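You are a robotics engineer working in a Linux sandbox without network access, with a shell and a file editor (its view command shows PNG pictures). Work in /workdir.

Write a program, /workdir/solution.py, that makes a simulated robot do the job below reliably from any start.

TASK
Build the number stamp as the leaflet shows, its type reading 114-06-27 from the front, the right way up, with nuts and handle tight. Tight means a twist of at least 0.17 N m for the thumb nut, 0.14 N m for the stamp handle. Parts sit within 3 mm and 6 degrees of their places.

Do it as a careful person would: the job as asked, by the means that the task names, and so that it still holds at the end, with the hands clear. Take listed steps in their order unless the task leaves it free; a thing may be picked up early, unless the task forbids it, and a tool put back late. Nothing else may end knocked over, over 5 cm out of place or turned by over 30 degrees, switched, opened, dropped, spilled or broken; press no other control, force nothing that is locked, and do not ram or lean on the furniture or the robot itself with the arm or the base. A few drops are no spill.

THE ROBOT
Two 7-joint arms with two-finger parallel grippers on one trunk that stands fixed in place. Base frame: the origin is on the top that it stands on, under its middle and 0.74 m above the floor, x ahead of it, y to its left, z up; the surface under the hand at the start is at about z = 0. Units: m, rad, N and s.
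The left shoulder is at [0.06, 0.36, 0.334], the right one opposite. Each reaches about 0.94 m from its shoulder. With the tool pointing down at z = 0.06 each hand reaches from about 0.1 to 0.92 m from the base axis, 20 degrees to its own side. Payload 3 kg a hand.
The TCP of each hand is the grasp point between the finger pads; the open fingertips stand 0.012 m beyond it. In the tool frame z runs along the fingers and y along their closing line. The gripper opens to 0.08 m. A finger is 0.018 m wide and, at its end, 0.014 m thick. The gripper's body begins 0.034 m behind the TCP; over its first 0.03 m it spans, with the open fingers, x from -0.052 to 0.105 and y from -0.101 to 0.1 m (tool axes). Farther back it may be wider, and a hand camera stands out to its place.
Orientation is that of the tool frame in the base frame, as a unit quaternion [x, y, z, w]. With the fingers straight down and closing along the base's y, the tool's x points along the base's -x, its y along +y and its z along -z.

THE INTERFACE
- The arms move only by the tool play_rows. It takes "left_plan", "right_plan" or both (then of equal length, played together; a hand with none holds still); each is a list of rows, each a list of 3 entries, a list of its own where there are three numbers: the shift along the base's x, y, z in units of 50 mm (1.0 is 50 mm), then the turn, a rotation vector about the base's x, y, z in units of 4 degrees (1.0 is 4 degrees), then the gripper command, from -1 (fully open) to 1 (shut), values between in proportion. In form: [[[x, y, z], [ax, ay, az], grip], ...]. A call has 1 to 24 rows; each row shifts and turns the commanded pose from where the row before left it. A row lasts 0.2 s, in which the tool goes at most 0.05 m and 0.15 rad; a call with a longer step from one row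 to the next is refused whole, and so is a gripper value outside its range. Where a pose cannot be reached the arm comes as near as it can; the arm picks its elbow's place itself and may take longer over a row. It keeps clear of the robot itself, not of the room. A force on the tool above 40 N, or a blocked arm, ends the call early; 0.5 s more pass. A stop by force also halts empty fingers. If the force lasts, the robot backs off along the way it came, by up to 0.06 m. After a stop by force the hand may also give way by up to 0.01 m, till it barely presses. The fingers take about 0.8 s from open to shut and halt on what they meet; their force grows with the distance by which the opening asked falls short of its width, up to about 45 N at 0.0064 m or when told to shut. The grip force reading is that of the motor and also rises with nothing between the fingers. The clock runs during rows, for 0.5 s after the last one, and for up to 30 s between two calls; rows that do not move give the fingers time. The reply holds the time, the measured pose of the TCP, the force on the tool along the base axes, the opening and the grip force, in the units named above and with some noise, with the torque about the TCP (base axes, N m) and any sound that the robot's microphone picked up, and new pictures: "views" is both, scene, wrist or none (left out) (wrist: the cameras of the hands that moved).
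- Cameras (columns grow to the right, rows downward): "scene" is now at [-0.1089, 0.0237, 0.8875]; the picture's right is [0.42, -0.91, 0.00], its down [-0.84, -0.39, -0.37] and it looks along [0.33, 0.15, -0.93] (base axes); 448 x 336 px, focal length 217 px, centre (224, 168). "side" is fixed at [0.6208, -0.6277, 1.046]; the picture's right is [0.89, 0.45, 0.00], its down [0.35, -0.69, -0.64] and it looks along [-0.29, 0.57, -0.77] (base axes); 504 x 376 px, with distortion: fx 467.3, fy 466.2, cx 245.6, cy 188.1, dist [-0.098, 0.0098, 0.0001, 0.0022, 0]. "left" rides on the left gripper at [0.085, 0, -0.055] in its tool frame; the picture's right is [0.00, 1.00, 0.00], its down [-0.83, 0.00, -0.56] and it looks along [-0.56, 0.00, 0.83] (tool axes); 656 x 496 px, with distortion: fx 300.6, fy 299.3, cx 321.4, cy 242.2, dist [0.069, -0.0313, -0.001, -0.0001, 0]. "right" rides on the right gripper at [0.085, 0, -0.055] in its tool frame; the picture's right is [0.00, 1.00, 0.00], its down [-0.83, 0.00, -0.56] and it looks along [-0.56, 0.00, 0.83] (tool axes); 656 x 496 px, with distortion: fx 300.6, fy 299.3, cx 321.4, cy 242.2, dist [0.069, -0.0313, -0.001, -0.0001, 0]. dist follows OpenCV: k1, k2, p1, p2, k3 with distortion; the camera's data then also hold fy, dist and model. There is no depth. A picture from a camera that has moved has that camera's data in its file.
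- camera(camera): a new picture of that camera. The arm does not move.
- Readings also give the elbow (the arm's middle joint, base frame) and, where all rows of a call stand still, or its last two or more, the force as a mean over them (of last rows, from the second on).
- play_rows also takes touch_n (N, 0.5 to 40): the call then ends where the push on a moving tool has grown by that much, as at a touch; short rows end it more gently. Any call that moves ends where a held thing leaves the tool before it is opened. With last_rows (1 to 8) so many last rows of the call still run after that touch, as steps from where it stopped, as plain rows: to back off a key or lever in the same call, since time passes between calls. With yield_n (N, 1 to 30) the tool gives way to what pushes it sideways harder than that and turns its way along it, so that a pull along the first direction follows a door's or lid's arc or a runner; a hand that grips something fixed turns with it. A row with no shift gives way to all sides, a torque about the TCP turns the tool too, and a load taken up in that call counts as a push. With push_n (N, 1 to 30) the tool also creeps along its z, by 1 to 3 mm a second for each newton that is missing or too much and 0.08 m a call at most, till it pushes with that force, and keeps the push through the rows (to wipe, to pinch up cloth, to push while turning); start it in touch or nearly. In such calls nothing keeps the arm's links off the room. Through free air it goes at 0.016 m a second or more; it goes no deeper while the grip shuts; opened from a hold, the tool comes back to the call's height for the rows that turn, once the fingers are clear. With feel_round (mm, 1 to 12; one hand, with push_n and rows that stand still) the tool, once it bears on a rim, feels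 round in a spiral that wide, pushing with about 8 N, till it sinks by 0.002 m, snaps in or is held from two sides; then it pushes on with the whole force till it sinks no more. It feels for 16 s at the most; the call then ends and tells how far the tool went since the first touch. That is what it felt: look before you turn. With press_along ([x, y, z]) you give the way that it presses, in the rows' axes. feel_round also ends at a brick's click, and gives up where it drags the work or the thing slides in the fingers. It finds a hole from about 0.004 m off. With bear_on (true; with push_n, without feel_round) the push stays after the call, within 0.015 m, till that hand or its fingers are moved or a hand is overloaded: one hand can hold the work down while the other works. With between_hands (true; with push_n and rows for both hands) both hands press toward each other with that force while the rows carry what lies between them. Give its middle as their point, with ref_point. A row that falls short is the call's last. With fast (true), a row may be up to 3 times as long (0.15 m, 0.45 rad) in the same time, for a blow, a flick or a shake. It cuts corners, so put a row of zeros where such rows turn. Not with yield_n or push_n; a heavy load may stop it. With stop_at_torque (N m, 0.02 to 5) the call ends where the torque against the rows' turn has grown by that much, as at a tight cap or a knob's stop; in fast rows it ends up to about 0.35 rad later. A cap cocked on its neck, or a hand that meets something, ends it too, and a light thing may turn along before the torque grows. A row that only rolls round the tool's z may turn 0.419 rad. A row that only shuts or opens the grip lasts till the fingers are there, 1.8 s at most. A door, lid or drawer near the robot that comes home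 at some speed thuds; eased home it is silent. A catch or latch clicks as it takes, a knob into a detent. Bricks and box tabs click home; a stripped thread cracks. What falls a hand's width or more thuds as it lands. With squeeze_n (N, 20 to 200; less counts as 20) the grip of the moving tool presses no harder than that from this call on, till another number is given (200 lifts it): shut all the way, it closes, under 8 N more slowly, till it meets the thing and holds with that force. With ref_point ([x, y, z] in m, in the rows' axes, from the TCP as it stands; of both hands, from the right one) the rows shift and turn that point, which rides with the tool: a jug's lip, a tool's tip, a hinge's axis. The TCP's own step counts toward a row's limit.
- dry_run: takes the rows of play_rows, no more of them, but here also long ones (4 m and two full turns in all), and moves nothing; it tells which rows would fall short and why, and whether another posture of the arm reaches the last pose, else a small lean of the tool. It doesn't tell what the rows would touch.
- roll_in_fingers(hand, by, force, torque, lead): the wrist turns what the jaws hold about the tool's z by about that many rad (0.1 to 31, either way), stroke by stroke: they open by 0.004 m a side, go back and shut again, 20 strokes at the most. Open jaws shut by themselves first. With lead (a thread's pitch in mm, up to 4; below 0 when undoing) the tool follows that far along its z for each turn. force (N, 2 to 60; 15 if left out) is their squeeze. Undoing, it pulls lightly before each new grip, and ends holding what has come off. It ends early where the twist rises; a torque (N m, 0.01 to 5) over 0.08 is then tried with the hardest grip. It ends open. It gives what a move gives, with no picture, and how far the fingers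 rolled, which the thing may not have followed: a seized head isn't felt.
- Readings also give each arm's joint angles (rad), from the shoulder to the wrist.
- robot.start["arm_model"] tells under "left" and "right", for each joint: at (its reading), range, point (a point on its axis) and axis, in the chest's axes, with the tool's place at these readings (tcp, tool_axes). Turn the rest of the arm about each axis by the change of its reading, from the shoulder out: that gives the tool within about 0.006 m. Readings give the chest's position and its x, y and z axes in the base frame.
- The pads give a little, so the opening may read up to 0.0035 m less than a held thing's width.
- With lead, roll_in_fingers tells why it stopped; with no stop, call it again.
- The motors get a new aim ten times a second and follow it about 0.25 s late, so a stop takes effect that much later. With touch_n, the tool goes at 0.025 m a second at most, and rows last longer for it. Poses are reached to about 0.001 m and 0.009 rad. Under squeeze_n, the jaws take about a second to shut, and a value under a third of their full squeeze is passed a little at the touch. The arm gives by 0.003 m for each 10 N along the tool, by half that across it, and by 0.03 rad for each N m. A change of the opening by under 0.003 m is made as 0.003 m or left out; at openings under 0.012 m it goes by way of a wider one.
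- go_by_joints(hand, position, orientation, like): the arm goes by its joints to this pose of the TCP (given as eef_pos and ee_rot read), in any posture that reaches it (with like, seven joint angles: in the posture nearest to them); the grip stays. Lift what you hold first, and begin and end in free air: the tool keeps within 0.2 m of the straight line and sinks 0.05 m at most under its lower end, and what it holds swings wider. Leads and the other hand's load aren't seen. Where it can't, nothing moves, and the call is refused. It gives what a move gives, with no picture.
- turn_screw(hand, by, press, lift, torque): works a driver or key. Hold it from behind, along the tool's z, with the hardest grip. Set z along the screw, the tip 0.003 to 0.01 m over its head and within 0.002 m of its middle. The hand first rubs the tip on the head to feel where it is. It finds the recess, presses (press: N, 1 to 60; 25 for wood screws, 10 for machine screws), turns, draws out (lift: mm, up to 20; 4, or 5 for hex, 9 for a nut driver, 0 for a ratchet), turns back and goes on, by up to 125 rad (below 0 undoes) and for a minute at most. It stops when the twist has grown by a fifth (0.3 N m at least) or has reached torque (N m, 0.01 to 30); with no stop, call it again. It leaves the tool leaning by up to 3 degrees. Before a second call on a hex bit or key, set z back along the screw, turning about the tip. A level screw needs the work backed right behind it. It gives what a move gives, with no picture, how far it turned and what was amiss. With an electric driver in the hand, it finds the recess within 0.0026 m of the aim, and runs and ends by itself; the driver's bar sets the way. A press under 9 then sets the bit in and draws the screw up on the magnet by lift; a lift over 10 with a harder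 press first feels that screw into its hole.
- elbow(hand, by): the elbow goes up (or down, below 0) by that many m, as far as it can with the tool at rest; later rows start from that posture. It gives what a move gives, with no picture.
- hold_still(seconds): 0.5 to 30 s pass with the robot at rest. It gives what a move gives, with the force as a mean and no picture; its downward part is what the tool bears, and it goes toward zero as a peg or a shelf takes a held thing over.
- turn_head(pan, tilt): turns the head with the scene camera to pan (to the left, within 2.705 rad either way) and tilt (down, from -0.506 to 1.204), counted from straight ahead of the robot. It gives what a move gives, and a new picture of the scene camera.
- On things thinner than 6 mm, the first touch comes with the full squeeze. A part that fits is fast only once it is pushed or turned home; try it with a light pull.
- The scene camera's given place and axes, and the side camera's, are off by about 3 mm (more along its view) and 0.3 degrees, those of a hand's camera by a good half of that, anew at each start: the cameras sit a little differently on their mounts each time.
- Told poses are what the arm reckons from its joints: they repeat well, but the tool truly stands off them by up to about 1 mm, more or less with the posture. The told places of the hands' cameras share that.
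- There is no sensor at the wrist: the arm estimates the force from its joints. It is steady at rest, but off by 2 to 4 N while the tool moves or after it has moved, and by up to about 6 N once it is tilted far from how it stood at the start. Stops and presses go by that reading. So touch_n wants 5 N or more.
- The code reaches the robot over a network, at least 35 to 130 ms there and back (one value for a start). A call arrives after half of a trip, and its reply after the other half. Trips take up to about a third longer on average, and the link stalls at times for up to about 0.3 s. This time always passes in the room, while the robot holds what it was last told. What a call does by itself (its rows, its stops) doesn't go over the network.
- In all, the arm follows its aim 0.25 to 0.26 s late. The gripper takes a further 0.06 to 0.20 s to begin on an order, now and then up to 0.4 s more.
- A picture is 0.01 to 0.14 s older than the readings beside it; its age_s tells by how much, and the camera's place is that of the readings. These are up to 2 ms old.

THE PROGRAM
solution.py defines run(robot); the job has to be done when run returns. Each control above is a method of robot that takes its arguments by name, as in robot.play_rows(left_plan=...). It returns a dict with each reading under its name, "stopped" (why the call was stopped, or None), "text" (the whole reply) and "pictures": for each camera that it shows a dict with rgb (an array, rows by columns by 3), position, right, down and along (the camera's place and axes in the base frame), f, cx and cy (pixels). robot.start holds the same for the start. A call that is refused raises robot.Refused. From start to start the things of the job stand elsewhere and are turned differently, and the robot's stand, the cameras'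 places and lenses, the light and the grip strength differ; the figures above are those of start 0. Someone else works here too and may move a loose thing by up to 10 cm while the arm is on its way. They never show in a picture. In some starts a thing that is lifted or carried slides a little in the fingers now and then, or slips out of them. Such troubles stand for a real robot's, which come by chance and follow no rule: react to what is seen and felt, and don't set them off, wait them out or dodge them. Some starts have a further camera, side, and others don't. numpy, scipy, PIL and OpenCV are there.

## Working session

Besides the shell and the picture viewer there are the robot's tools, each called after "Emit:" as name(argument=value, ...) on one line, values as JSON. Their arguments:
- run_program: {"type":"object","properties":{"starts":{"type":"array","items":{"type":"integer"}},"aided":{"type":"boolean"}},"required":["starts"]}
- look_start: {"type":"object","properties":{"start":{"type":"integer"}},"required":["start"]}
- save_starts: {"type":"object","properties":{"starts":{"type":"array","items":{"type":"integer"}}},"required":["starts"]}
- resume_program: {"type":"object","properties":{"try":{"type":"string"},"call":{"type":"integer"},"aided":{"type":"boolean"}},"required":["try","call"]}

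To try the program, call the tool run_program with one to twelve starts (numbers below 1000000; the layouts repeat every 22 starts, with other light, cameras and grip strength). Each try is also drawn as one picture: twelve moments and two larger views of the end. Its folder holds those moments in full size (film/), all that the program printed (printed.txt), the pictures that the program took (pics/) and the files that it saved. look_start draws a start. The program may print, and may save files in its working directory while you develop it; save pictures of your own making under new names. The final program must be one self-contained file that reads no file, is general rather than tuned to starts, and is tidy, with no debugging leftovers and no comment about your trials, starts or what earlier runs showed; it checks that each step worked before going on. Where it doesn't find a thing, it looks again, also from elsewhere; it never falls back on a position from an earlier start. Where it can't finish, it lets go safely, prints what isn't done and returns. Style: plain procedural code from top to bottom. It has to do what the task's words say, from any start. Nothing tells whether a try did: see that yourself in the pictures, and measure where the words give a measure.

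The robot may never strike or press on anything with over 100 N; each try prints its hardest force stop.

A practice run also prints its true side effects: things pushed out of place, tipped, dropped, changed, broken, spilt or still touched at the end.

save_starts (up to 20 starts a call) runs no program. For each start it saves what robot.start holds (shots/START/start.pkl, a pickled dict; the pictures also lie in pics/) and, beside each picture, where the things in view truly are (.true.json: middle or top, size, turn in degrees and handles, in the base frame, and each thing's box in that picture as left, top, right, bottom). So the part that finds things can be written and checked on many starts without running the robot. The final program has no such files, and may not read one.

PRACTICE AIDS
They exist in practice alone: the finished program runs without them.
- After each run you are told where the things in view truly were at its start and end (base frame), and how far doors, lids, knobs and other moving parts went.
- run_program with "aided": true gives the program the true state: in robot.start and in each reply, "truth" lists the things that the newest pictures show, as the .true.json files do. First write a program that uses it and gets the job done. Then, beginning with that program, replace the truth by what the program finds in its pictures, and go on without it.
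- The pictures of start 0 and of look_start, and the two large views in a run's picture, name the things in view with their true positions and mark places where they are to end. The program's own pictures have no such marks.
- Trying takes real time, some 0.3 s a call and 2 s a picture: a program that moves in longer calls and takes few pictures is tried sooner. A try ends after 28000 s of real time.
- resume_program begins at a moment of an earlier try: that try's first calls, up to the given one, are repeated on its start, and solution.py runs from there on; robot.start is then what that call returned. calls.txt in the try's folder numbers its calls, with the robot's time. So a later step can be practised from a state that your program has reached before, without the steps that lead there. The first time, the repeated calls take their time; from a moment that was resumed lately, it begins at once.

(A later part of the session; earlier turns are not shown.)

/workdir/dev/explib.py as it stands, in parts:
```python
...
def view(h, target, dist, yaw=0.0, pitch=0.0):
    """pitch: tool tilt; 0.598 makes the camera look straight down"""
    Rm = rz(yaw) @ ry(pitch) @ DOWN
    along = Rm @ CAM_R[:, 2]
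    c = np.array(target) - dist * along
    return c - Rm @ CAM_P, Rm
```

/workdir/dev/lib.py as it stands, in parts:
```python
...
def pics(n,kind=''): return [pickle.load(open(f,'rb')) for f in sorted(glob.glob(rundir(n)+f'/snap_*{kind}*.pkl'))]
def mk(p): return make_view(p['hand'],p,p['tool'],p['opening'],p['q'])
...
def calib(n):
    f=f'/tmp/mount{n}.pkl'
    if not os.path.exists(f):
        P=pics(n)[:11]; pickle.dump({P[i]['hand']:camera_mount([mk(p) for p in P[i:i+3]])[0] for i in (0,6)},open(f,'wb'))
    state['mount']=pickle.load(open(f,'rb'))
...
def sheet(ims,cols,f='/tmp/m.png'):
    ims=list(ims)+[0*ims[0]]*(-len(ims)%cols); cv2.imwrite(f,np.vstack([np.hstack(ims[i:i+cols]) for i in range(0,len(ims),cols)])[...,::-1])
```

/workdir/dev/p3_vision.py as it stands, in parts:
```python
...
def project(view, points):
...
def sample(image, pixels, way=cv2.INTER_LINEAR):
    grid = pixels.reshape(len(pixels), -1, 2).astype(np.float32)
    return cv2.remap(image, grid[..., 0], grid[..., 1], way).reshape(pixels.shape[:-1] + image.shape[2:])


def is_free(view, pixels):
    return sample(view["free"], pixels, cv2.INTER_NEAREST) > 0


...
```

```bash
cd /workdir; cat dev/p2_motion.py; cat dev/lib.py; cat dev/e5.py
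```

```text
# ---------------------------------------------------------------- moving

LOOSE_TOP = 50.0  # whatever lies on the bench is lower than this
ROOM = boxes((800, 900, -1200, 1200, -100, 1200))
UNSEEN_LEAFLET = boxes((360, 720, -700, 700, 0, 272))


def call(name, **arguments):
    state["reading"] = getattr(state["robot"], name)(**arguments)
    return state["reading"]


def tool_pose(hand):
    T = place(*1000 * np.array(state["reading"][hand + "_eef_pos"]))
    T[:3, :3] = Rotation.from_quat(state["reading"][hand + "_ee_rot"]).as_matrix()
    return T


def joints(hand):
    return np.array(state["reading"][hand + "_joint angles"], float)


def opening(hand):
    return 1000 * state["reading"][hand + "_opening"]


def rows_to(hand, goal, pace):
    shift, turn = difference(tool_pose(hand), goal)
    count = int(max(1, np.ceil(norm(shift) / pace), np.ceil(norm(turn) / 0.12)))
    return [[list(shift / count / 50), list(np.degrees(turn) / count / 4), state["grip"][hand]]] * count


def glide(hand, goal, pace=20.0, **options):
    """Moves the tool straight to a pose, by pace mm a row. Tells whether nothing stopped it."""
    rows = rows_to(hand, goal, pace)
    for first in range(0, len(rows), 24):
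        if call("play_rows", **{hand + "_plan": rows[first:first + 24]}, **options)["stopped"]:
            return False
    return True


def in_reach(hand, goal):
    return "fall short" not in state["robot"].dry_run(**{hand + "_plan": rows_to(hand, goal, 15.0)[:24]})["text"]


def stand(hand, count, **options):
    return call("play_rows", **{hand + "_plan": [[[0, 0, 0], [0, 0, 0], state["grip"][hand]]] * count}, **options)


def set_jaws(hand, width, **options):
    state["grip"][hand] = float(np.clip(1 - width / 40, -1, 1))
    stand(hand, 2, **options)


def obstacles(*left_out):
    solids = [ROOM] if "leaflet" in state["places"] else [ROOM, UNSEEN_LEAFLET]
    solids += [T @ shape(name)["solids"] for name, T in state["places"].items() if name not in left_out]
    return np.concatenate(solids)


def tool_solids(hand):
    solids = [BODY, finger_boxes(opening(hand))]
    if state["held"].get(hand):
        name, in_hand = state["held"][hand]
        solids.append(in_hand @ shape(name)["solids"])
    return np.concatenate(solids)


def posture_costs(hand, Q, solids):
    room = arm_room(hand, Q, solids)
    elbow = link_poses(hand, Q)[:, 3]
    cramped = np.maximum(0.45 - np.minimum(Q - JOINT_MIN, JOINT_MAX - Q), 0)
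    cost = np.abs(elbow[:, 2, 1]) + 5 * (cramped ** 2).sum(1) + 0.1 * np.abs(Q[:, 2]) + (650 - elbow[:, 2, 3]) / 400
    return np.where(room > -8, cost + 0.03 * np.maximum(20 - room, 0) + 0.2 * np.maximum(-room, 0), np.inf)


def best_posture(hand, poses, solids, near=None):
    """The cost and the joint angles at the first pose from which the arm can also go on to the others."""
    Q = postures(hand, poses[0])
    if not len(Q):
        return np.inf, None
    cost = posture_costs(hand, Q, solids)
    for T in poses[1:]:
        further = postures(hand, T)
        if not len(further) or cost.min() == np.inf:
            return np.inf, None
        apart = np.abs(Q[:, None] - further).max(2)
        cost = (cost + np.where(apart < 0.7, posture_costs(hand, further, solids) + apart, np.inf).min(1))
    cost = cost / len(poses) + (0 if near is None else 0.12 * norm(Q - near, axis=1))
    return cost.min(), Q[cost.argmin()]


def leg_is_free(hand, q0, q1, solids):
    """Whether the straight way through joint space keeps clear of everything."""
    Q = np.linspace(q0, q1, 4 + int(np.abs(q1 - q0).max() / 0.04))
    tools = link_poses(hand, Q)[:, 6]
    points = tools[:, :3, 3]
    if norm(points - np.linspace(points[0], points[-1], len(Q)), axis=1).max() > 170:
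        return False
    if points[:, 2].min() < min(points[0, 2], points[-1, 2]) - 35:
        return False
    carried = tool_solids(hand)
    moving = tools[:, None] @ carried
    robot = np.vstack([MAST, arm_balls(OTHER[hand], joints(OTHER[hand])), arm_balls(hand, q0)[[0, 1, 2, 3, -2, -1]]])
    robot_seen = np.einsum("nij,kj->nki", inv(tools)[:, :3], np.c_[robot[:, :3], np.ones(len(robot))])
    rooms = [lowest(moving) - LOOSE_TOP - 8, box_gap(moving, solids) - 15,
             (point_gap(robot_seen, carried) - robot[:, 3]).min(1) - 15,
             arm_room(hand, Q, solids, joints(OTHER[hand]))]
    return all(room.min() >= min(0, room[0] - 2, room[-1] - 2) for room in rooms)


def waypoints(hand, start, goal, solids):
    found = []
    for q in (start, goal):
        T = link_poses(hand, q)[0, 6]
        for shift in ((0, 0, 60), (0, 0, 150), (80, 0, 150), (-60, 0, 200)):
            cost, via = best_posture(hand, [place(*shift) @ T], solids, near=q)
            Q = postures(hand, place(*shift) @ T)
            found += [] if cost == np.inf else [via, Q[norm(Q - q, axis=1).argmin()]]
    for swing, share in itertools.product((-0.5, 0.2, 0.8), (0, 0.5, 1)):
        found.append(np.array([swing, -0.3, 0, 2.25, 0, 1.19, start[6] + share * (goal[6] - start[6])]))
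    return [q for q in found if arm_room(hand, q, solids, joints(OTHER[hand]))[0] > -8]


def free_route(hand, goal, barred):
    start, solids = joints(hand), obstacles()
    if not barred and leg_is_free(hand, start, goal, solids):
        return [goal]
    nodes = [start, goal] + waypoints(hand, start, goal, solids)
    inner = range(2, len(nodes))
    routes = [(0, *via, 1) for count in (0, 1, 2) for via in itertools.permutations(inner, count)]
    apart = np.abs(np.array(nodes)[:, None] - nodes).max(2) + 0.7
    free = {}
    for route in sorted(routes, key=lambda r: apart[r[:-1], r[1:]].sum()):
        for leg in zip(route, route[1:]):
            if leg not in free:
                a, b = nodes[leg[0]], nodes[leg[1]]
                refused = any(norm(a - x) + norm(b - y) < 0.2 for x, y in barred)
                free[leg] = not refused and leg_is_free(hand, a, b, solids)
            if not free[leg]:
                break
        else:
            return [nodes[k] for k in route[1:]]
    return None


def travel(hand, goal):
    """Takes the arm to these joint angles round all that is known. Tells whether it got there."""
    if goal is not PARKED and state["parked"][OTHER[hand]] is False:
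        park(OTHER[hand])
    state["parked"][hand] = False
    barred = []
    for _ in range(4):
        route = free_route(hand, goal, barred)
        if route is None:
            return False
        for q in route:
            T = link_poses(hand, q)[0, 6]
            try:
                reply = call("go_by_joints", hand=hand, position=list(T[:3, 3] / 1000), like=list(q),
                             orientation=list(Rotation.from_matrix(T[:3, :3]).as_quat()))
            except state["robot"].Refused as why:
                trace("refused", hand, joints(hand).round(2), q.round(2), tool_pose(hand)[:3, 3].round(), T[:3, 3].round(), str(why)[-150:])
                barred.append((joints(hand), q))
                break
            if reply["stopped"]:
                return False
        else:
            return True
    return False


def go_to(hand, T):
    cost, q = best_posture(hand, [T], obstacles(), near=joints(hand))
    return cost < np.inf and travel(hand, q)


def rise(hand, height=LOOSE_TOP + 14):
    """Lifts the tool straight up till it and what it holds are above this height and clear of all else."""
    T = tool_pose(hand)
    lifts = np.arange(0.0, 130, 5)
    moving = np.array([raised(T, lift) for lift in lifts])[:, None] @ tool_solids(hand)
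    clear = (lowest(moving) >= height) & (box_gap(moving, obstacles()) >= 12)
    if not clear[0]:
        glide(hand, raised(T, lifts[clear.argmax()] if clear.any() else 80), 15.0)


def park(hand):
    rise(hand)
    state["parked"][hand] = travel(hand, PARKED)
import glob, pickle, json, os, time, sys
for _f in ['p1_base','p2_motion','p3_vision','p4_parts','p5_find','p6_plan']:
    if os.path.exists(f'/workdir/dev/{_f}.py'): exec(compile(open(f'/workdir/dev/{_f}.py').read(), _f, 'exec'))
np.set_printoptions(precision=2,suppress=True,linewidth=200)
def trace(*a): pass
def rundir(n): return sorted(glob.glob(f'/workdir/runs/008_start{n}')+glob.glob(f'/workdir/runs/009_start{n}')+glob.glob(f'/workdir/runs/010_start{n}'))[-1]
def pics(n,kind=''): return [pickle.load(open(f,'rb')) for f in sorted(glob.glob(rundir(n)+f'/snap_*{kind}*.pkl'))]
def mk(p): return make_view(p['hand'],p,p['tool'],p['opening'],p['q'])
def truth(n):
    out={}
    ts=[t for p in pics(n) for t in p['truth'] or []]
    for f in glob.glob(f'/workdir/shots/{n}/pics/*.true.json'): ts+=json.load(open(f))['things']
    for t in ts:
        c=np.array(t['centre'])*1000
        if not any(norm(c-np.array(u['centre'])*1000)<5 for u in out.get(t['name'],[])): out.setdefault(t['name'],[]).append(t)
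    return out
state.update(mount={h:np.eye(4) for h in OTHER},places={},held={})
def calib(n):
    f=f'/tmp/mount{n}.pkl'
    if not os.path.exists(f):
        P=pics(n)[:11]; pickle.dump({P[i]['hand']:camera_mount([mk(p) for p in P[i:i+3]])[0] for i in (0,6)},open(f,'wb'))
    state['mount']=pickle.load(open(f,'rb'))
def true_pose(t,kind_):
    c=np.array(t['centre'])*1000; T=place(c[0],c[1],t['foot_top_z'][0]*1000,np.radians(t['yaw']))
    return T@place(y=7) if kind_=='frame' else T
def overlay(v,items,scale=3):
    im=cv2.resize(np.clip(v['image'],0,255).astype(np.uint8),None,fx=scale,fy=scale,interpolation=cv2.INTER_CUBIC)
    for name,T in items:
        for u in project(v,carry(T,edges_in_sight(name)(v,T)[:,:3])): cv2.circle(im,(int((u[0]+.5)*scale),int((u[1]+.5)*scale)),1,(0,255,255),-1)
    return im
def crop(v,items,half=60,scale=3,at=None):
    im=np.pad(overlay(v,items,scale),((900,900),(900,900),(0,0))); u=(np.clip(project(v,items[0][1][:3,3]+[0,0,12] if at is None else at),0,[655,495])*scale).astype(int)+900; h=int(half*scale)
    return im[u[1]-h:u[1]+h,u[0]-h:u[0]+h][::-1,::-1]
def sheet(ims,cols,f='/tmp/m.png'):
    ims=list(ims)+[0*ims[0]]*(-len(ims)%cols); cv2.imwrite(f,np.vstack([np.hstack(ims[i:i+cols]) for i in range(0,len(ims),cols)])[...,::-1])

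import pickle, time
CAM_MOUNT = np.array([[0, -0.8264, -0.5632, 85], [1, 0, 0, 0], [0, -0.5632, 0.8264, -55], [0, 0, 0, 1]])
def shape(name): return {'solids': boxes((-210, 210, -97, 97, 0, 265))}
def trace(*a): open('trace.txt', 'a').write(' '.join(map(str, a)) + '\n')
def snap(hand, name):
    r = state['robot'].camera(camera=hand)
    pic = dict(r['pictures'][hand]); pic['truth'] = r.get('truth'); pic['hand'] = hand
    if hand in OTHER:
        pic['tool'] = tool_pose(hand); pic['opening'] = opening(hand)
    pic['q'] = {h: joints(h) for h in OTHER}
    for t in pic['truth'] or []: state.setdefault('truth', {})[(t['name'], round(t['centre'][0], 2), round(t['centre'][1], 2))] = t
    state['n'] = state.get('n', 0) + 1
    pickle.dump(pic, open(f"snap_{state['n']:03d}_{name}.pkl", 'wb'))
def eye_pose(x, y, z, yaw=0.0, pitch=0.598):
    T = place(x, y, z, yaw) @ spin(1, pitch) @ DOWN
    return T @ place(-85, 0, 55)
def run(robot):
    state.update(robot=robot, reading=robot.start, places={}, held={}, grip={h: -1.0 for h in OTHER}, parked={h: None for h in OTHER})
    for h in OTHER:
        glide(h, raised(tool_pose(h), max(0, 345 - tool_pose(h)[2, 3])))
    for h in sorted(OTHER, key=lambda h: tool_pose(h)[1, 3] * MIRROR[h]):
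        park(h)
    for h, views in (('left', [(230, 480, 400), (380, 300, 430), (380, 60, 430), (200, 150, 400)]), ('right', [(230, -480, 400), (380, -300, 430), (200, -170, 400)])):
        for k, v in enumerate(views):
            t = time.process_time()
            ok = go_to(h, eye_pose(*v))
            if ok: snap(h, 'survey')
            if k == 0:
                for w in (46, 16, 80):
                    set_jaws(h, w)
                    if w < 80: snap(h, 'jaws')

    things = list(state['truth'].values()) + robot.start['truth']
    t = [t for t in things if 'leaflet' in t['name']][0]
    state['places']['leaflet'] = place(*np.array(t['centre'][:2]) * 1000, 0, np.radians(t['yaw']))
    seen = set(); jobs = []
    for t in state['truth'].values():
        c = np.array(t['centre']) * 1000; n = t['name'].split()[-1]; a = np.radians(t['yaw'])
        if n in ('leaflet', 'rest') or (n == 'type' and n in seen): continue
        if n in ('cover', 'frame', 'type'):
            jobs.append((n + 'top', [eye_pose(c[0] - np.cos(y) * 230 * np.tan(0.598 - p), c[1] - np.sin(y) * 230 * np.tan(0.598 - p), 230 + c[2], y, p) for y in np.arange(0, 6.28, 0.393) for p in (0.598, 0.3, 0, -0.3)]))
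        seen.add(n)
        ys = a + np.pi * np.arange(2) if n != 'nut' and n != 'handle' else np.arange(0, 6.28, 0.52)
        jobs.append((n + 'hover', [place(*c[:2], 0, y) @ raised(spin(1, p), max(75, c[2] + 55)) @ DOWN for y in ys for p in (0, 0.3, -0.3, 0.6, -0.6)]))
    todo = []
    for name, poses in jobs:
        opts = [(best_posture(h, [T], obstacles())[0] + (1.5 * np.arccos(min(1, -T[2, 2])) if 'hover' in name else 0), h, k) for h in OTHER for k, T in enumerate(poses)]
        c, h, k = min(opts)
        if c < np.inf: todo.append((h, name, poses[k]))
        else: trace('no view', name)
    for h, name, T in sorted(todo, key=lambda j: j[0], reverse=True):
        if go_to(h, T): snap(h, name)
        else: trace('failed', h, name)
```

```bash
cd /workdir; cat dev/p3_vision.py; cat dev/p4_parts.py
```

```text
# ---------------------------------------------------------------- pictures

CAMERA = np.array([[0, -0.8264, -0.5631, 85], [1, 0, 0, 0], [0, -0.5631, 0.8264, -55], [0, 0, 0, 1]])


def make_view(hand, picture, tool, gap, arms):
    """A picture with its camera's pose and a mask of the pixels that the robot itself leaves free."""
    axes = np.array([picture["right"], picture["down"], picture["along"]]).T
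    tool = tool.copy()
    tool[:3, :3] = Rotation.from_matrix(axes @ CAMERA[:3, :3].T).as_matrix()
    view = {"hand": hand, "tool": tool, "gap": gap, "eye": tool @ state["mount"][hand] @ CAMERA,
            "image": cv2.GaussianBlur(np.asarray(picture["rgb"], np.float32), (0, 0), 0.6),
            "focal": np.array([picture["f"], picture.get("fy", picture["f"])]),
            "centre": np.array([picture["cx"], picture["cy"]]), "dist": picture.get("dist", np.zeros(5)),
            "things": state["places"]}
    free = np.zeros(view["image"].shape[:2], np.uint8)
    free[4:-4, 4:-4] = 1
    outlines = []
    for s in (1, -1):
        pad = corners(boxes((-8, 9, s * (gap / 2 + 0.3), s * (gap / 2 + 14.5), -7, 9)))[0]
        neck = corners(boxes((-10, 10, s * (gap / 2 + 8), s * (gap / 2 + 16), -6.5, -5)))[0]
        root = corners(boxes((-13, 13, s * (gap / 2 + 8), s * (gap / 2 + 28), -45, -25)))[0]
        outlines += [carry(tool, pad), carry(tool, np.vstack([neck, root]))]
    round_about = np.array([d for d in itertools.product((-1, 0, 1), repeat=3) if any(d)], float)
    round_about /= norm(round_about, axis=1, keepdims=True)
    own = arm_balls(hand, arms[hand])[np.r_[LINK <= 3, True, True]]
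    for *centre, radius in np.vstack([MAST, own, arm_balls(OTHER[hand], arms[OTHER[hand]])]):
        if carry(inv(view["eye"]), centre)[2] > radius + 20:
            outlines.append(centre + radius * round_about)
    for outline in outlines:
        cv2.fillConvexPoly(free, cv2.convexHull(np.round(project(view, outline)).astype(np.int32)), 0)
    view["free"] = cv2.erode(free, np.ones((3, 3), np.uint8))
    return view


def look(hand):
    picture = state["robot"].camera(camera=hand)["pictures"][hand]
    return make_view(hand, picture, tool_pose(hand), opening(hand), {h: joints(h) for h in OTHER})


def project(view, points):
    seen = carry(inv(view["eye"]), points)
    x, y = np.moveaxis(seen[..., :2] / np.maximum(seen[..., 2:], 1), -1, 0)
    k1, k2, p1, p2 = view["dist"][:4]
    r = np.minimum(x * x + y * y, 2.4)
    bend = 1 + k1 * r + k2 * r * r
    u, v = x * bend + p2 * (r + 2 * x * x) + 2 * p1 * x * y, y * bend + p1 * (r + 2 * y * y) + 2 * p2 * x * y
    pixels = np.stack([u, v], -1) * view["focal"] + view["centre"]
    return np.where(seen[..., 2:] > 15, np.clip(pixels, -9000, 9000), -9000)


def sample(image, pixels, way=cv2.INTER_LINEAR):
    grid = pixels.reshape(len(pixels), -1, 2).astype(np.float32)
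    return cv2.remap(image, grid[..., 0], grid[..., 1], way).reshape(pixels.shape[:-1] + image.shape[2:])


def is_free(view, pixels):
    return sample(view["free"], pixels, cv2.INTER_NEAREST) > 0


def covered(points, eye, solids):
    """Whether a box stands between each point and the eye."""
    hidden = np.zeros(len(points), bool)
    for solid in solids:
        half = norm(solid[:3, :3], axis=0)
        axes = solid[:3, :3] / half
        start, way = (points - solid[:3, 3]) @ axes, (eye - points) @ axes + 1e-9
        near, far = (0.2 - half - start) / way, (half - 0.2 - start) / way
        hidden |= np.maximum(np.minimum(near, far).max(1), 0) < np.minimum(np.maximum(near, far).min(1), 1)
    return hidden


def line(start, end, spacing=3.0):
    """Points along an edge, each with the edge's direction."""
    start, way = np.array(start, float), np.subtract(end, start)
    count = max(2, int(norm(way) / spacing))
    return np.c_[start + np.outer((np.arange(count) + 1) / (count + 1), way), np.tile(way / norm(way), (count, 1))]


def rectangle(x0, x1, y0, y1, z, spacing=3.0):
    ends = [(x0, y0, z), (x1, y0, z), (x1, y1, z), (x0, y1, z)]
    return np.vstack([line(ends[k - 1], ends[k], spacing) for k in range(4)])


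def ring(x, z, radius, count):
    a = np.arange(count) * 2 * np.pi / count
    return np.c_[x + radius * np.cos(a), radius * np.sin(a), z + 0 * a, -np.sin(a), np.cos(a), 0 * a]


def edge_profiles(view, T, edges, reach):
    """For each edge point: its pixel, its normal, the colour steps across it and how it moves with the pose."""
    def pixels_at(pose, shift=0.0):
        return project(view, carry(pose, edges[:, :3] + shift * edges[:, 3:]))
    pixels = pixels_at(T)
    along = pixels_at(T, 0.1) - pixels
    along /= norm(along, axis=1, keepdims=True) + 1e-9
    normal = along[:, ::-1] * [-1, 1]
    across = np.arange(-reach - 1, reach + 1.01, 0.5)
    grid = (pixels[:, None, None] + across[:, None, None] * normal[:, None, None]
            + np.array([-1.5, 0, 1.5])[:, None] * along[:, None, None])
    colours = 16 * np.sqrt(np.maximum(sample(view["image"], grid, cv2.INTER_CUBIC).mean(2), 0) + 10)
    steps = norm(colours[:, 2:] - colours[:, :-2], axis=2)
    steps *= is_free(view, grid[:, 1:-1, 1])
    motion = np.stack([((pixels_at(T @ nudge(1e-3 * unit)) - pixels) * normal).sum(1) * 1e3 for unit in np.eye(6)], 1)
    return steps, motion


def gather(views, T, edges_of, reach):
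    found = [edge_profiles(view, T, edges, reach) for view in views for edges in [edges_of(view, T)] if len(edges)]
    return [np.concatenate(part) for part in zip(*found)] if found else (np.zeros((0, int(4 * reach) + 3)), np.zeros((0, 6)))


def search(views, T, edges_of, play):
    """The pose within the play (rows of steps in the part's axes) whose edges meet most colour steps."""
    _, motion = gather(views, T, edges_of, 1)
    if len(motion) < 8:
        return T
    widths = np.percentile(np.abs(motion @ play.T), 90, axis=0)
    reach = int(min(widths.sum() + 3, 70))
    steps, motion = gather(views, T, edges_of, reach)
    steps = steps / (steps + 6)
    steps = cv2.GaussianBlur(steps, (0, 1), 1.2) - cv2.GaussianBlur(steps, (0, 1), 6)
    pick = np.linspace(0, len(steps) - 1, min(len(steps), 500)).astype(int)
    grain = max(1.5, (np.prod(2 * widths + 1) / 12000) ** (1 / len(play)))
    shares = np.array(list(itertools.product(*[np.linspace(-1, 1, 2 * int(np.ceil(w / grain)) + 1) for w in widths])))
    index = np.clip(np.rint(2 * (shares @ play @ motion[pick].T + reach) + 1), 0, steps.shape[1] - 1).astype(int)
    score = steps[pick, index].sum(1) * (1 - 0.08 * (shares ** 2).mean(1))
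    return T @ nudge(shares[score.argmax()] @ play)


def refine(views, T, edges_of, play):
    """Draws the edges onto the nearest colour steps. Gives the pose and the share of edge points that found one."""
    moved, met = np.zeros(len(play)), 0.0
    for reach in (4, 3, 2, 2):
        steps, motion = gather(views, T, edges_of, reach)
        if len(steps) < 8:
            return T, 0.0
        across = np.arange(-reach, reach + 0.01, 0.5)
        peaks = np.where((steps[:, 1:-1] >= steps[:, :-2]) & (steps[:, 1:-1] > steps[:, 2:]), steps[:, 1:-1], 0)
        best = (peaks * np.exp(-(across / reach) ** 2)).argmax(1)
        before, top, after = (steps[np.arange(len(steps)), best + k] for k in range(3))
        offset = across[best] + 0.25 * (before - after) / np.minimum(before - 2 * top + after, -1e-6)
        strength = np.where(peaks.max(1) > 2.5, np.minimum(top / 10, 1), 0)
        offset = np.clip(offset, -reach, reach)
        J, step = motion @ play.T, np.zeros(len(play))
        for _ in range(8):
            weight = strength / (1 + ((offset - J @ step) / (0.3 * reach)) ** 2)
            step = np.linalg.solve(J.T @ (weight[:, None] * J) + 2 * np.eye(len(play)), J.T @ (weight * offset) - 2 * moved)
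        T, moved = T @ nudge(step @ play), moved + step
        met = np.mean(np.minimum(2 * strength, 1) * (np.abs(offset - J @ step) < 0.9))
    return T, met


# ---------------------------------------------------------------- the parts

STUD, PITCH = 100.0, 18.0
FINGER_EDGES = [((9.1, 1.5, 8.75), (9.3, 8.0, 8.7)), ((8.66, 9.35, 7.0), (8.72, 9.33, -7.5)),
                ((-7.45, 1.5, -6.45), (-7.68, 7.0, -6.48)), ((7.86, 7.94, -6.22), (-6.14, 7.92, -6.23)),
                ((8.61, 14.38, 6.5), (8.68, 14.42, -5.5)), ((-9.4, 9.87, -9.6), (-10.11, 15.45, -19.28)),
                ((8.98, 17.26, -8.75), (9.73, 21.93, -16.93))]
HANDLE_PROFILE = [(9, 0), (9, 10), (6.5, 10.1), (6.8, 13), (8.5, 17), (11.5, 22), (14, 26), (15, 29.5), (14.4, 32.5),
                  (12.5, 35), (10, 36)]


def turned(x, profile, spacing=1.5):
    """Points, with their normals, on the round surface that a profile of (radius, z) sweeps about an upright axis."""
    skin = []
    for start, end in zip(profile, profile[1:]):
        radius, z, dr, dz = line((start[0], 0, start[1]), (end[0], 0, end[1]), spacing)[:, [0, 2, 3, 5]].T
        for a in np.arange(48) * np.pi / 24:
            c, s = np.cos(a), np.sin(a)
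            skin.append(np.c_[x + radius * c, radius * s, z, dz * c, dz * s, -dr])
    return np.vstack(skin)


def outline(spans, edges, skin=(), screens=None):
    """A part's boxes, its sharp edges, its round surfaces and the boxes that hide what lies behind them."""
    return {"solids": boxes(*spans), "edges": np.vstack(edges), "skin": np.vstack([np.zeros((0, 6)), *skin]),
            "screens": boxes(*(spans if screens is None else screens))}


def jig_shape():
    spans = [(-129.5, 129.5, -34, 34, 0, 13.8), (-118.5, 118.5, 16.9, 20.2, 0, 23.7), (-152, 152, -11.5, 11.5, 0, 4)]
    edges = [rectangle(-129.3, 129.3, -33.9, 33.9, 13.8, 4), rectangle(-129.5, 129.5, -34, 34, 0, 6)]
    for s in (1, -1):
        spans += [(s * 10.6, s * 118.5, -20.2, -16.9, 0, 23.7), (s * 115, s * 118.5, -20.2, 20.2, 0, 23.7),
                  (s * 88, s * 115, -16.9, 16.9, 0, 16.8), (s * 137, s * 147, -5, 5, 0, 7)]
        edges += [line((s * 88.1, -16.9, 16.8), (s * 88.1, 16.9, 16.8)), line((s * 152, -11.5, 3), (s * 152, 11.5, 3))]
        edges += [line((s * 130, y, 3), (s * 152, y, 3)) for y in (-11.5, 11.5)]
        for x, y in ((118.5, 20.2), (115, 16.9)):
            edges += [line((0, y, 23.6), (s * x, y, 23.6), 4), line((s * 10.6, -y, 23.6), (s * x, -y, 23.6), 4),
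                      line((s * x, -y, 23.6), (s * x, y, 23.6), 2)]
    return outline(spans, edges)


def frame_shape():
    spans = [(-114, 114, -16, 16, 0, 14.8), (-9, 9, -30, -16, 0, 5.5)]
    edges = [rectangle(-114, 114, -16, 16, 14.7), rectangle(-114, 114, -16, 16, 0, 5), rectangle(-9, 9, -30, -15, 5.5, 2)]
    edges += [rectangle(k * PITCH - 7.5, k * PITCH + 7.5, -10.5, 10.5, 14.7) for k in range(-4, 5)]
    skin, screens = [], list(spans)
    for x in (-STUD, STUD):
        spans += [(x - 7.3, x + 7.3, -7.3, 7.3, 0, 33.2), (x - 3, x + 3, -3, 3, 0, 46)]
        screens += [(x - 5.3, x + 5.3, -5.3, 5.3, 0, 33.2), (x - 2.2, x + 2.2, -2.2, 2.2, 0, 45)]
        edges += [ring(x, 33.2, 7.2, 16), ring(x, 46, 2.1, 8)]
        skin += [turned(x, [(7.3, 16), (7.3, 33)], 3), turned(x, [(3, 34), (3, 45)], 2)]
    return outline(spans, edges, skin, screens)


def type_shape():
    edges = [rectangle(-6.1, 6.1, -8.75, 8.75, 36, 1.2), rectangle(-7, 7, -10, 10, 3, 2.5)]
    edges += [line((x, y, 4), (x, y, 35), 2.5) for x in (-6.9, 6.9) for y in (-9.9, 9.9)]
    return outline([(-7, 7, -10, 10, 0, 36)], edges)


def cover_shape():
    edges = [rectangle(-114, 114, -15, 15, 5.5), rectangle(-114, 114, -15, 15, 0.5, 6), ring(0, 8.4, 6.4, 32),
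             ring(-STUD, 5.5, 3.5, 16), ring(STUD, 5.5, 3.5, 16)]
    return outline([(-114, 114, -15, 15, 0, 5.5), (-6.5, 6.5, -6.5, 6.5, 0, 8.4), (-3, 3, -3, 3, 0, 15)], edges,
                   screens=[(-114, 114, -15, 15, 0.5, 5.5)])


def leaflet_shape():
    board = place(y=-96.5) @ spin(0, -0.47) @ boxes((-210, 210, 0, 5, 0, 297))
    part = outline([(-210, 210, -96, 97, 0, 3), (-210, 210, -20, 97, 0, 150)], [line((-210, -96.5, 2), (210, -96.5, 2), 6)]
                   + [line((x, -96.5, 2), (x, 38, 265), 6) for x in (-210, 210)])
    return {**part, "solids": np.concatenate([part["solids"], board]), "screens": board}


SHAPES = {
    "jig": jig_shape(), "frame": frame_shape(), "type": type_shape(), "cover": cover_shape(), "leaflet": leaflet_shape(),
    "rack": outline([(-90, 90, -80, 80, 0, 16)], [rectangle(-90, 90, -80, 80, 16, 5), rectangle(-90, 90, -80, 80, 0, 8)]),
    "rest": outline([(-66, -54, -23, 23, 0, 12), (54, 66, -23, 23, 0, 12), (-54, 54, -5, 5, 0, 4)],
                    [rectangle(-66, -54, -23, 23, 12), rectangle(54, 66, -23, 23, 12), rectangle(-54, 54, -5, 5, 4)]),
    "nut": outline([(-11.5, 11.5, -11.5, 11.5, 0, 15)], [ring(0, 15, 11.1, 48), ring(0, 15, 3.3, 32)], screens=[(-8, 8, -8, 8, 0, 15)]),
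    "handle": outline([(-9, 9, -9, 9, 0, 18), (-15, 15, -15, 15, 18, 36)], [ring(0, 0, 9, 32)], [turned(0, HANDLE_PROFILE)],
                      [(-6.4, 6.4, -6.4, 6.4, 0, 10), (-7, 7, -7, 7, 19, 34), (-10, 10, -10, 10, 26, 33)]),
}


def kind(name):
    return name.split()[0]


def shape(name):
    return SHAPES[kind(name)]


def edges_in_sight(name):
    """Gives the function that lists which of a part's edges a view shows when the part has a pose."""
    part = shape(name)

    def edges_of(view, T):
        eye = carry(inv(T), view["eye"][:3, 3])
        rays = eye - part["skin"][:, :3]
        rays /= norm(rays, axis=1, keepdims=True)
        grazing = np.abs((rays * part["skin"][:, 3:]).sum(1)) < 0.06
        edges = np.vstack([part["edges"], np.c_[part["skin"][grazing, :3], np.cross(rays, part["skin"][:, 3:])[grazing]]])
        edges = edges[is_free(view, project(view, carry(T, edges[:, :3]))) & ~covered(edges[:, :3], eye, part["screens"])]
        others = [P @ shape(other)["screens"] for other, P in view["things"].items()
                  if other != name and other != "cover" and norm(P[:3, 3] - T[:3, 3]) < 330]
        return edges[~covered(carry(T, edges[:, :3]), view["eye"][:3, 3], np.concatenate([boxes()] + others))]
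    return edges_of


def play_about(T, pivot, sizes):
    """Steps of these sizes along and about a pivot pose's axes, written in the axes of the part at T."""
    local = inv(T) @ pivot
    shifts = np.c_[local[:3, :3].T, np.zeros((3, 3))]
    turns = np.c_[np.cross(local[:3, 3], local[:3, :3].T), local[:3, :3].T]
    return (np.vstack([shifts, turns]) * np.array(sizes)[:, None])[np.nonzero(sizes)]


def fit(name, views, T, wide, fine, pivot=None):
    """Fits a part to views: a search over the wide play, then a refinement within the fine one."""
    edges_of = edges_in_sight(name)
    if pivot is None:
        pivot = place(*T[:3, 3], yaw_of(T))
    if any(wide):
        T = search(views, T, edges_of, play_about(T, pivot, wide))
    return refine(views, T, edges_of, play_about(T, pivot, fine))


def finger_edges(view, _):
    half = [0, view["gap"] / 2, 0]
    return np.vstack([line(np.add(a, half) * [1, s, 1], np.add(b, half) * [1, s, 1], 1.2)
                      for s in (1, -1) for a, b in FINGER_EDGES])


def camera_mount(views):
    """How the camera sits on its mount, found from where its own fingers show, and how well they fit."""
    bare = [{**view, "eye": CAMERA, "free": np.ones_like(view["free"])} for view in views]
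    T = search(bare, np.eye(4), finger_edges, np.diag([4.5, 4.5, 5.5, 0, 0, 0])[:3])
    T, met = refine(bare, T, finger_edges, np.diag([2, 2, 2, 0.003, 0.003, 0.003]))
    return inv(T), met
```

```bash
cd /workdir/dev; cat > t13.py <<'E'
from lib import *
n=int(sys.argv[1]); P=pics(n,'survey')
sheet([np.asarray(p['rgb'])[::-1,::-1] for p in P],3)
E
python t13.py 15; cat show.py
```

```text
import sys,glob,pickle,cv2,numpy as np
# show.py dir cols scale [numbers...]
d=sys.argv[1]; cols=int(sys.argv[2]); sc=float(sys.argv[3])
fs=sorted(glob.glob(f'/workdir/runs/{d}/snap_*.pkl'))
if sys.argv[4:]: fs=[f for n in sys.argv[4:] for f in fs if int(f.split('snap_')[1][:3])==int(n)]
ims=[]
for f in fs:
    im=cv2.resize(pickle.load(open(f,'rb'))['rgb'][::-1,::-1,::-1],None,fx=sc,fy=sc,interpolation=cv2.INTER_CUBIC if sc>1 else cv2.INTER_AREA)
    cv2.putText(im,f.split('snap_')[1][:-4],(int(270*sc),14),0,0.5,(0,255,255),1); ims.append(im)
ims+=[0*ims[0]]*(-len(ims)%cols)
cv2.imwrite('/tmp/m.png',np.vstack([np.hstack(ims[i:i+cols]) for i in range(0,len(ims),cols)]))
```

View /tmp/m.png

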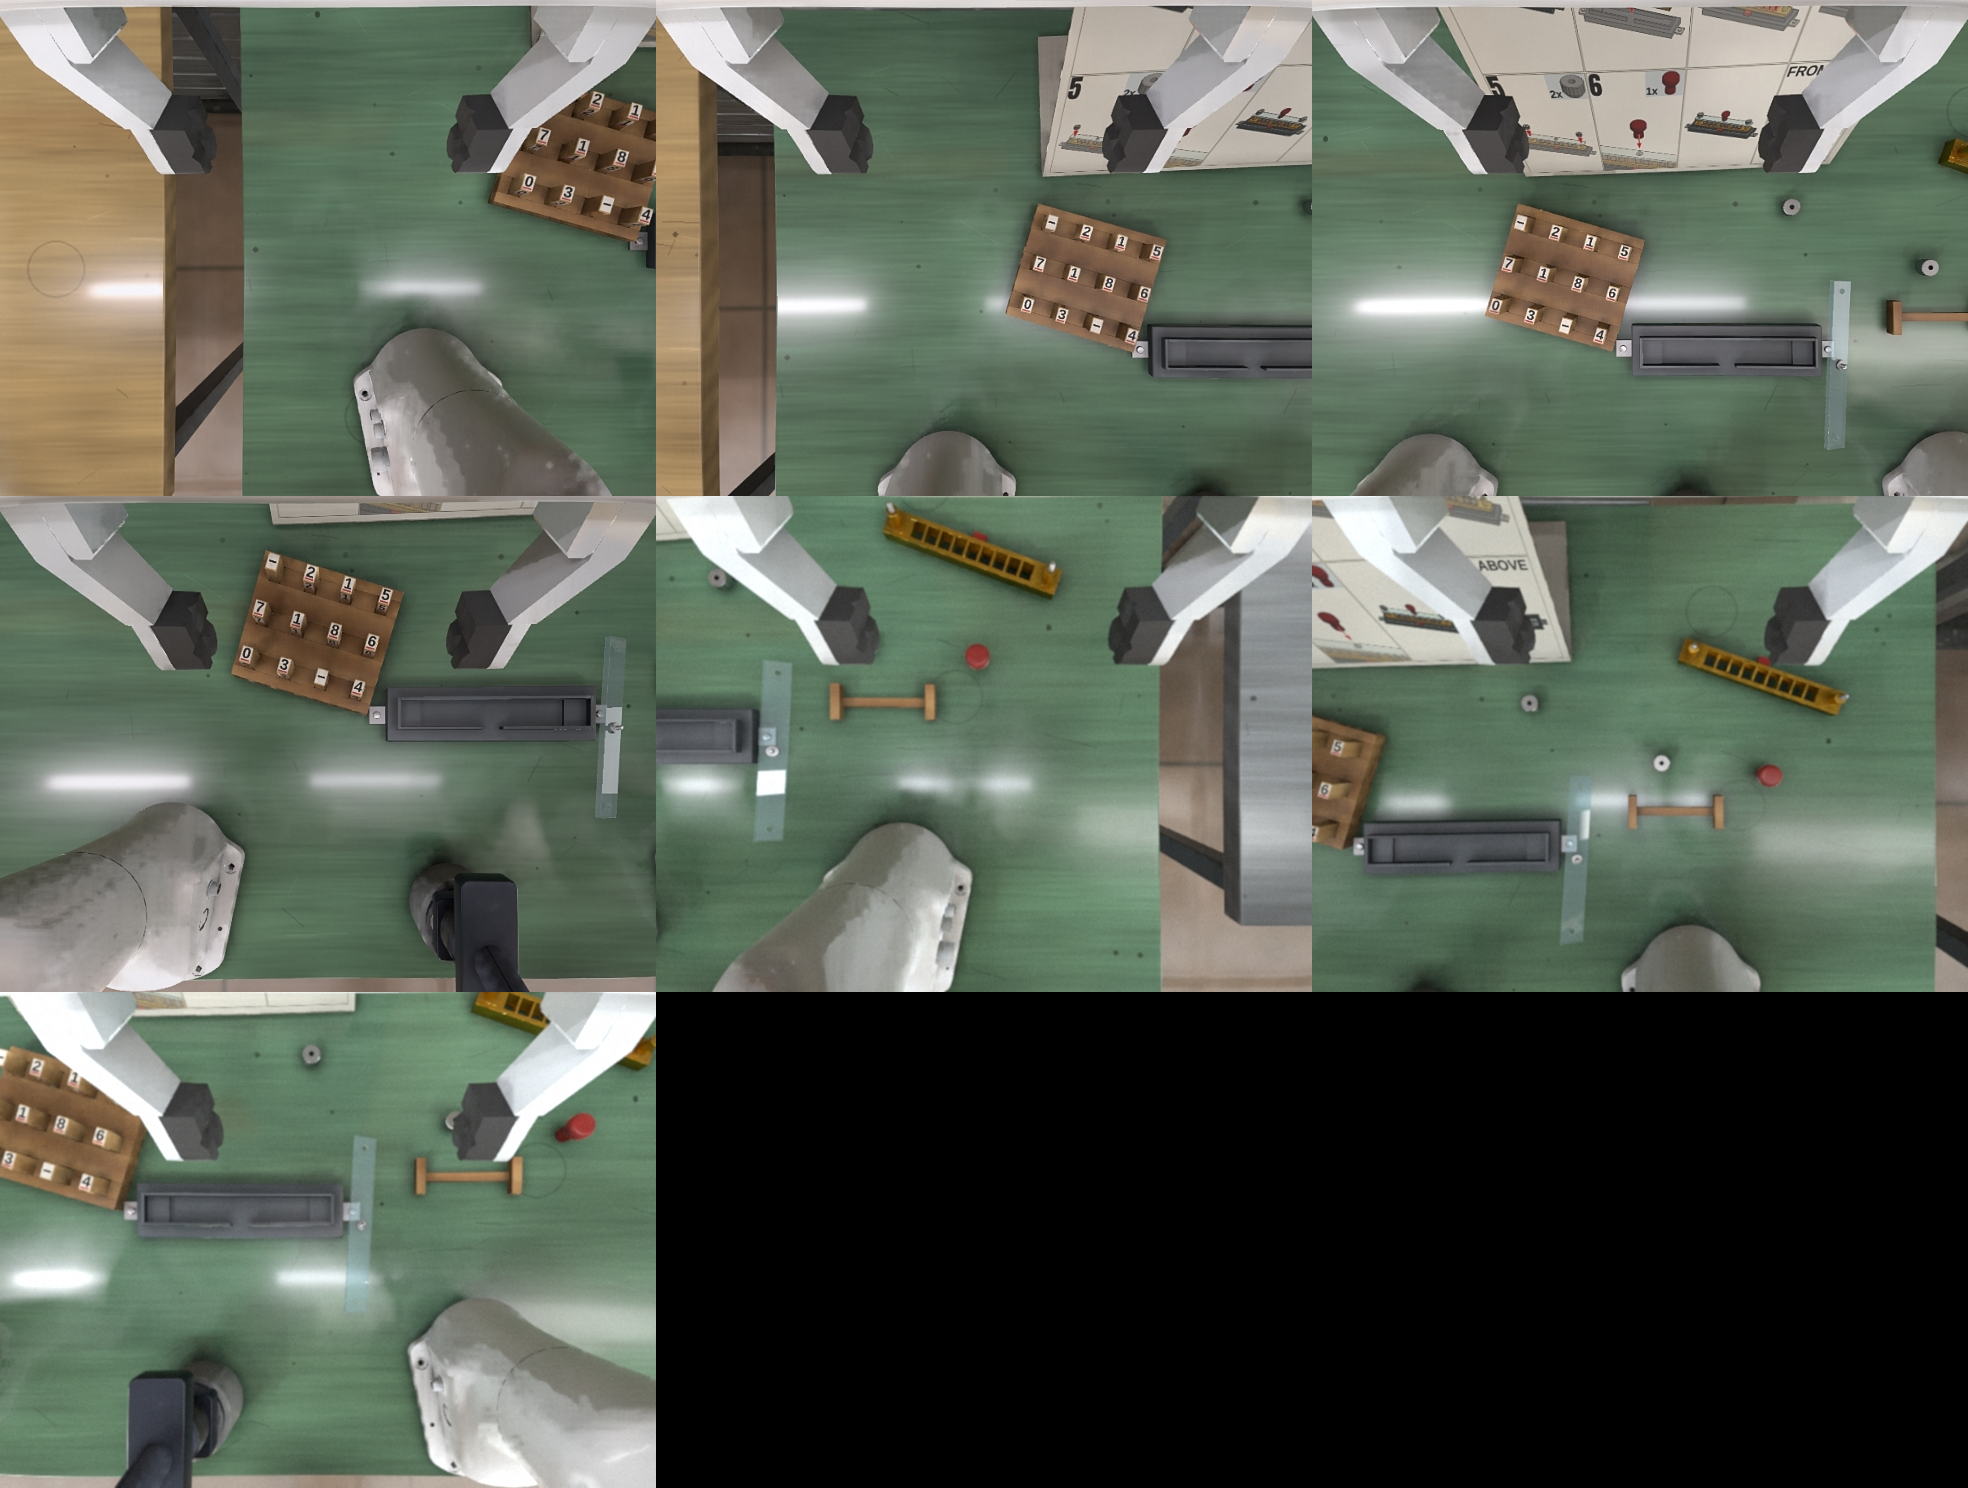

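```bash
cd /workdir/dev; cat > t14.py <<'E'
from lib import *
def plan(view,z):
    x,y=np.meshgrid(np.arange(700,-60,-2.),np.arange(640,-640,-2.),indexing='ij')
    px=project(view,np.stack([x,y,z+0*x],-1))
    im=sample(view['image'],px); im[~is_free(view,px)]=np.nan
    return im
ims=[]
for n in map(int,sys.argv[1:]):
    calib(n); V=[mk(p) for p in pics(n,'survey')]
    S=[]
    for v in V:
        im=plan(v,10); r,g,b=np.moveaxis(im,-1,0)
        m=(g>1.15*r)&(g>1.1*b); bench=np.median(im[m],0)
        S.append(im/bench*[80,120,90])
    print(n,bench)
    import warnings; warnings.simplefilter('ignore')
    M=np.nan_to_num(np.nanmedian(S,0)).clip(0,255).astype(np.uint8)
    cv2.putText(M,str(n),(5,20),0,0.7,(255,255,0),2); ims.append(M)
sheet(ims,3)
E
python t14.py 0 1 2 3 4 5 6 7 8 9 10 11
```

```text
0 [ 92.06 120.35  93.82]
1 [101.45 122.27  89.71]
2 [ 78.33 106.57  81.67]
3 [ 84.22 112.61  90.91]
4 [107.43 137.29 110.68]
5 [105.16 130.92  95.57]
6 [ 92.25 120.05  94.67]
7 [114.09 133.24  97.35]
8 [ 77.38 103.04  83.12]
9 [ 91.55 117.59  93.53]
10 [ 91.14 122.25  99.99]
11 [ 81.   105.09  83.93]
```

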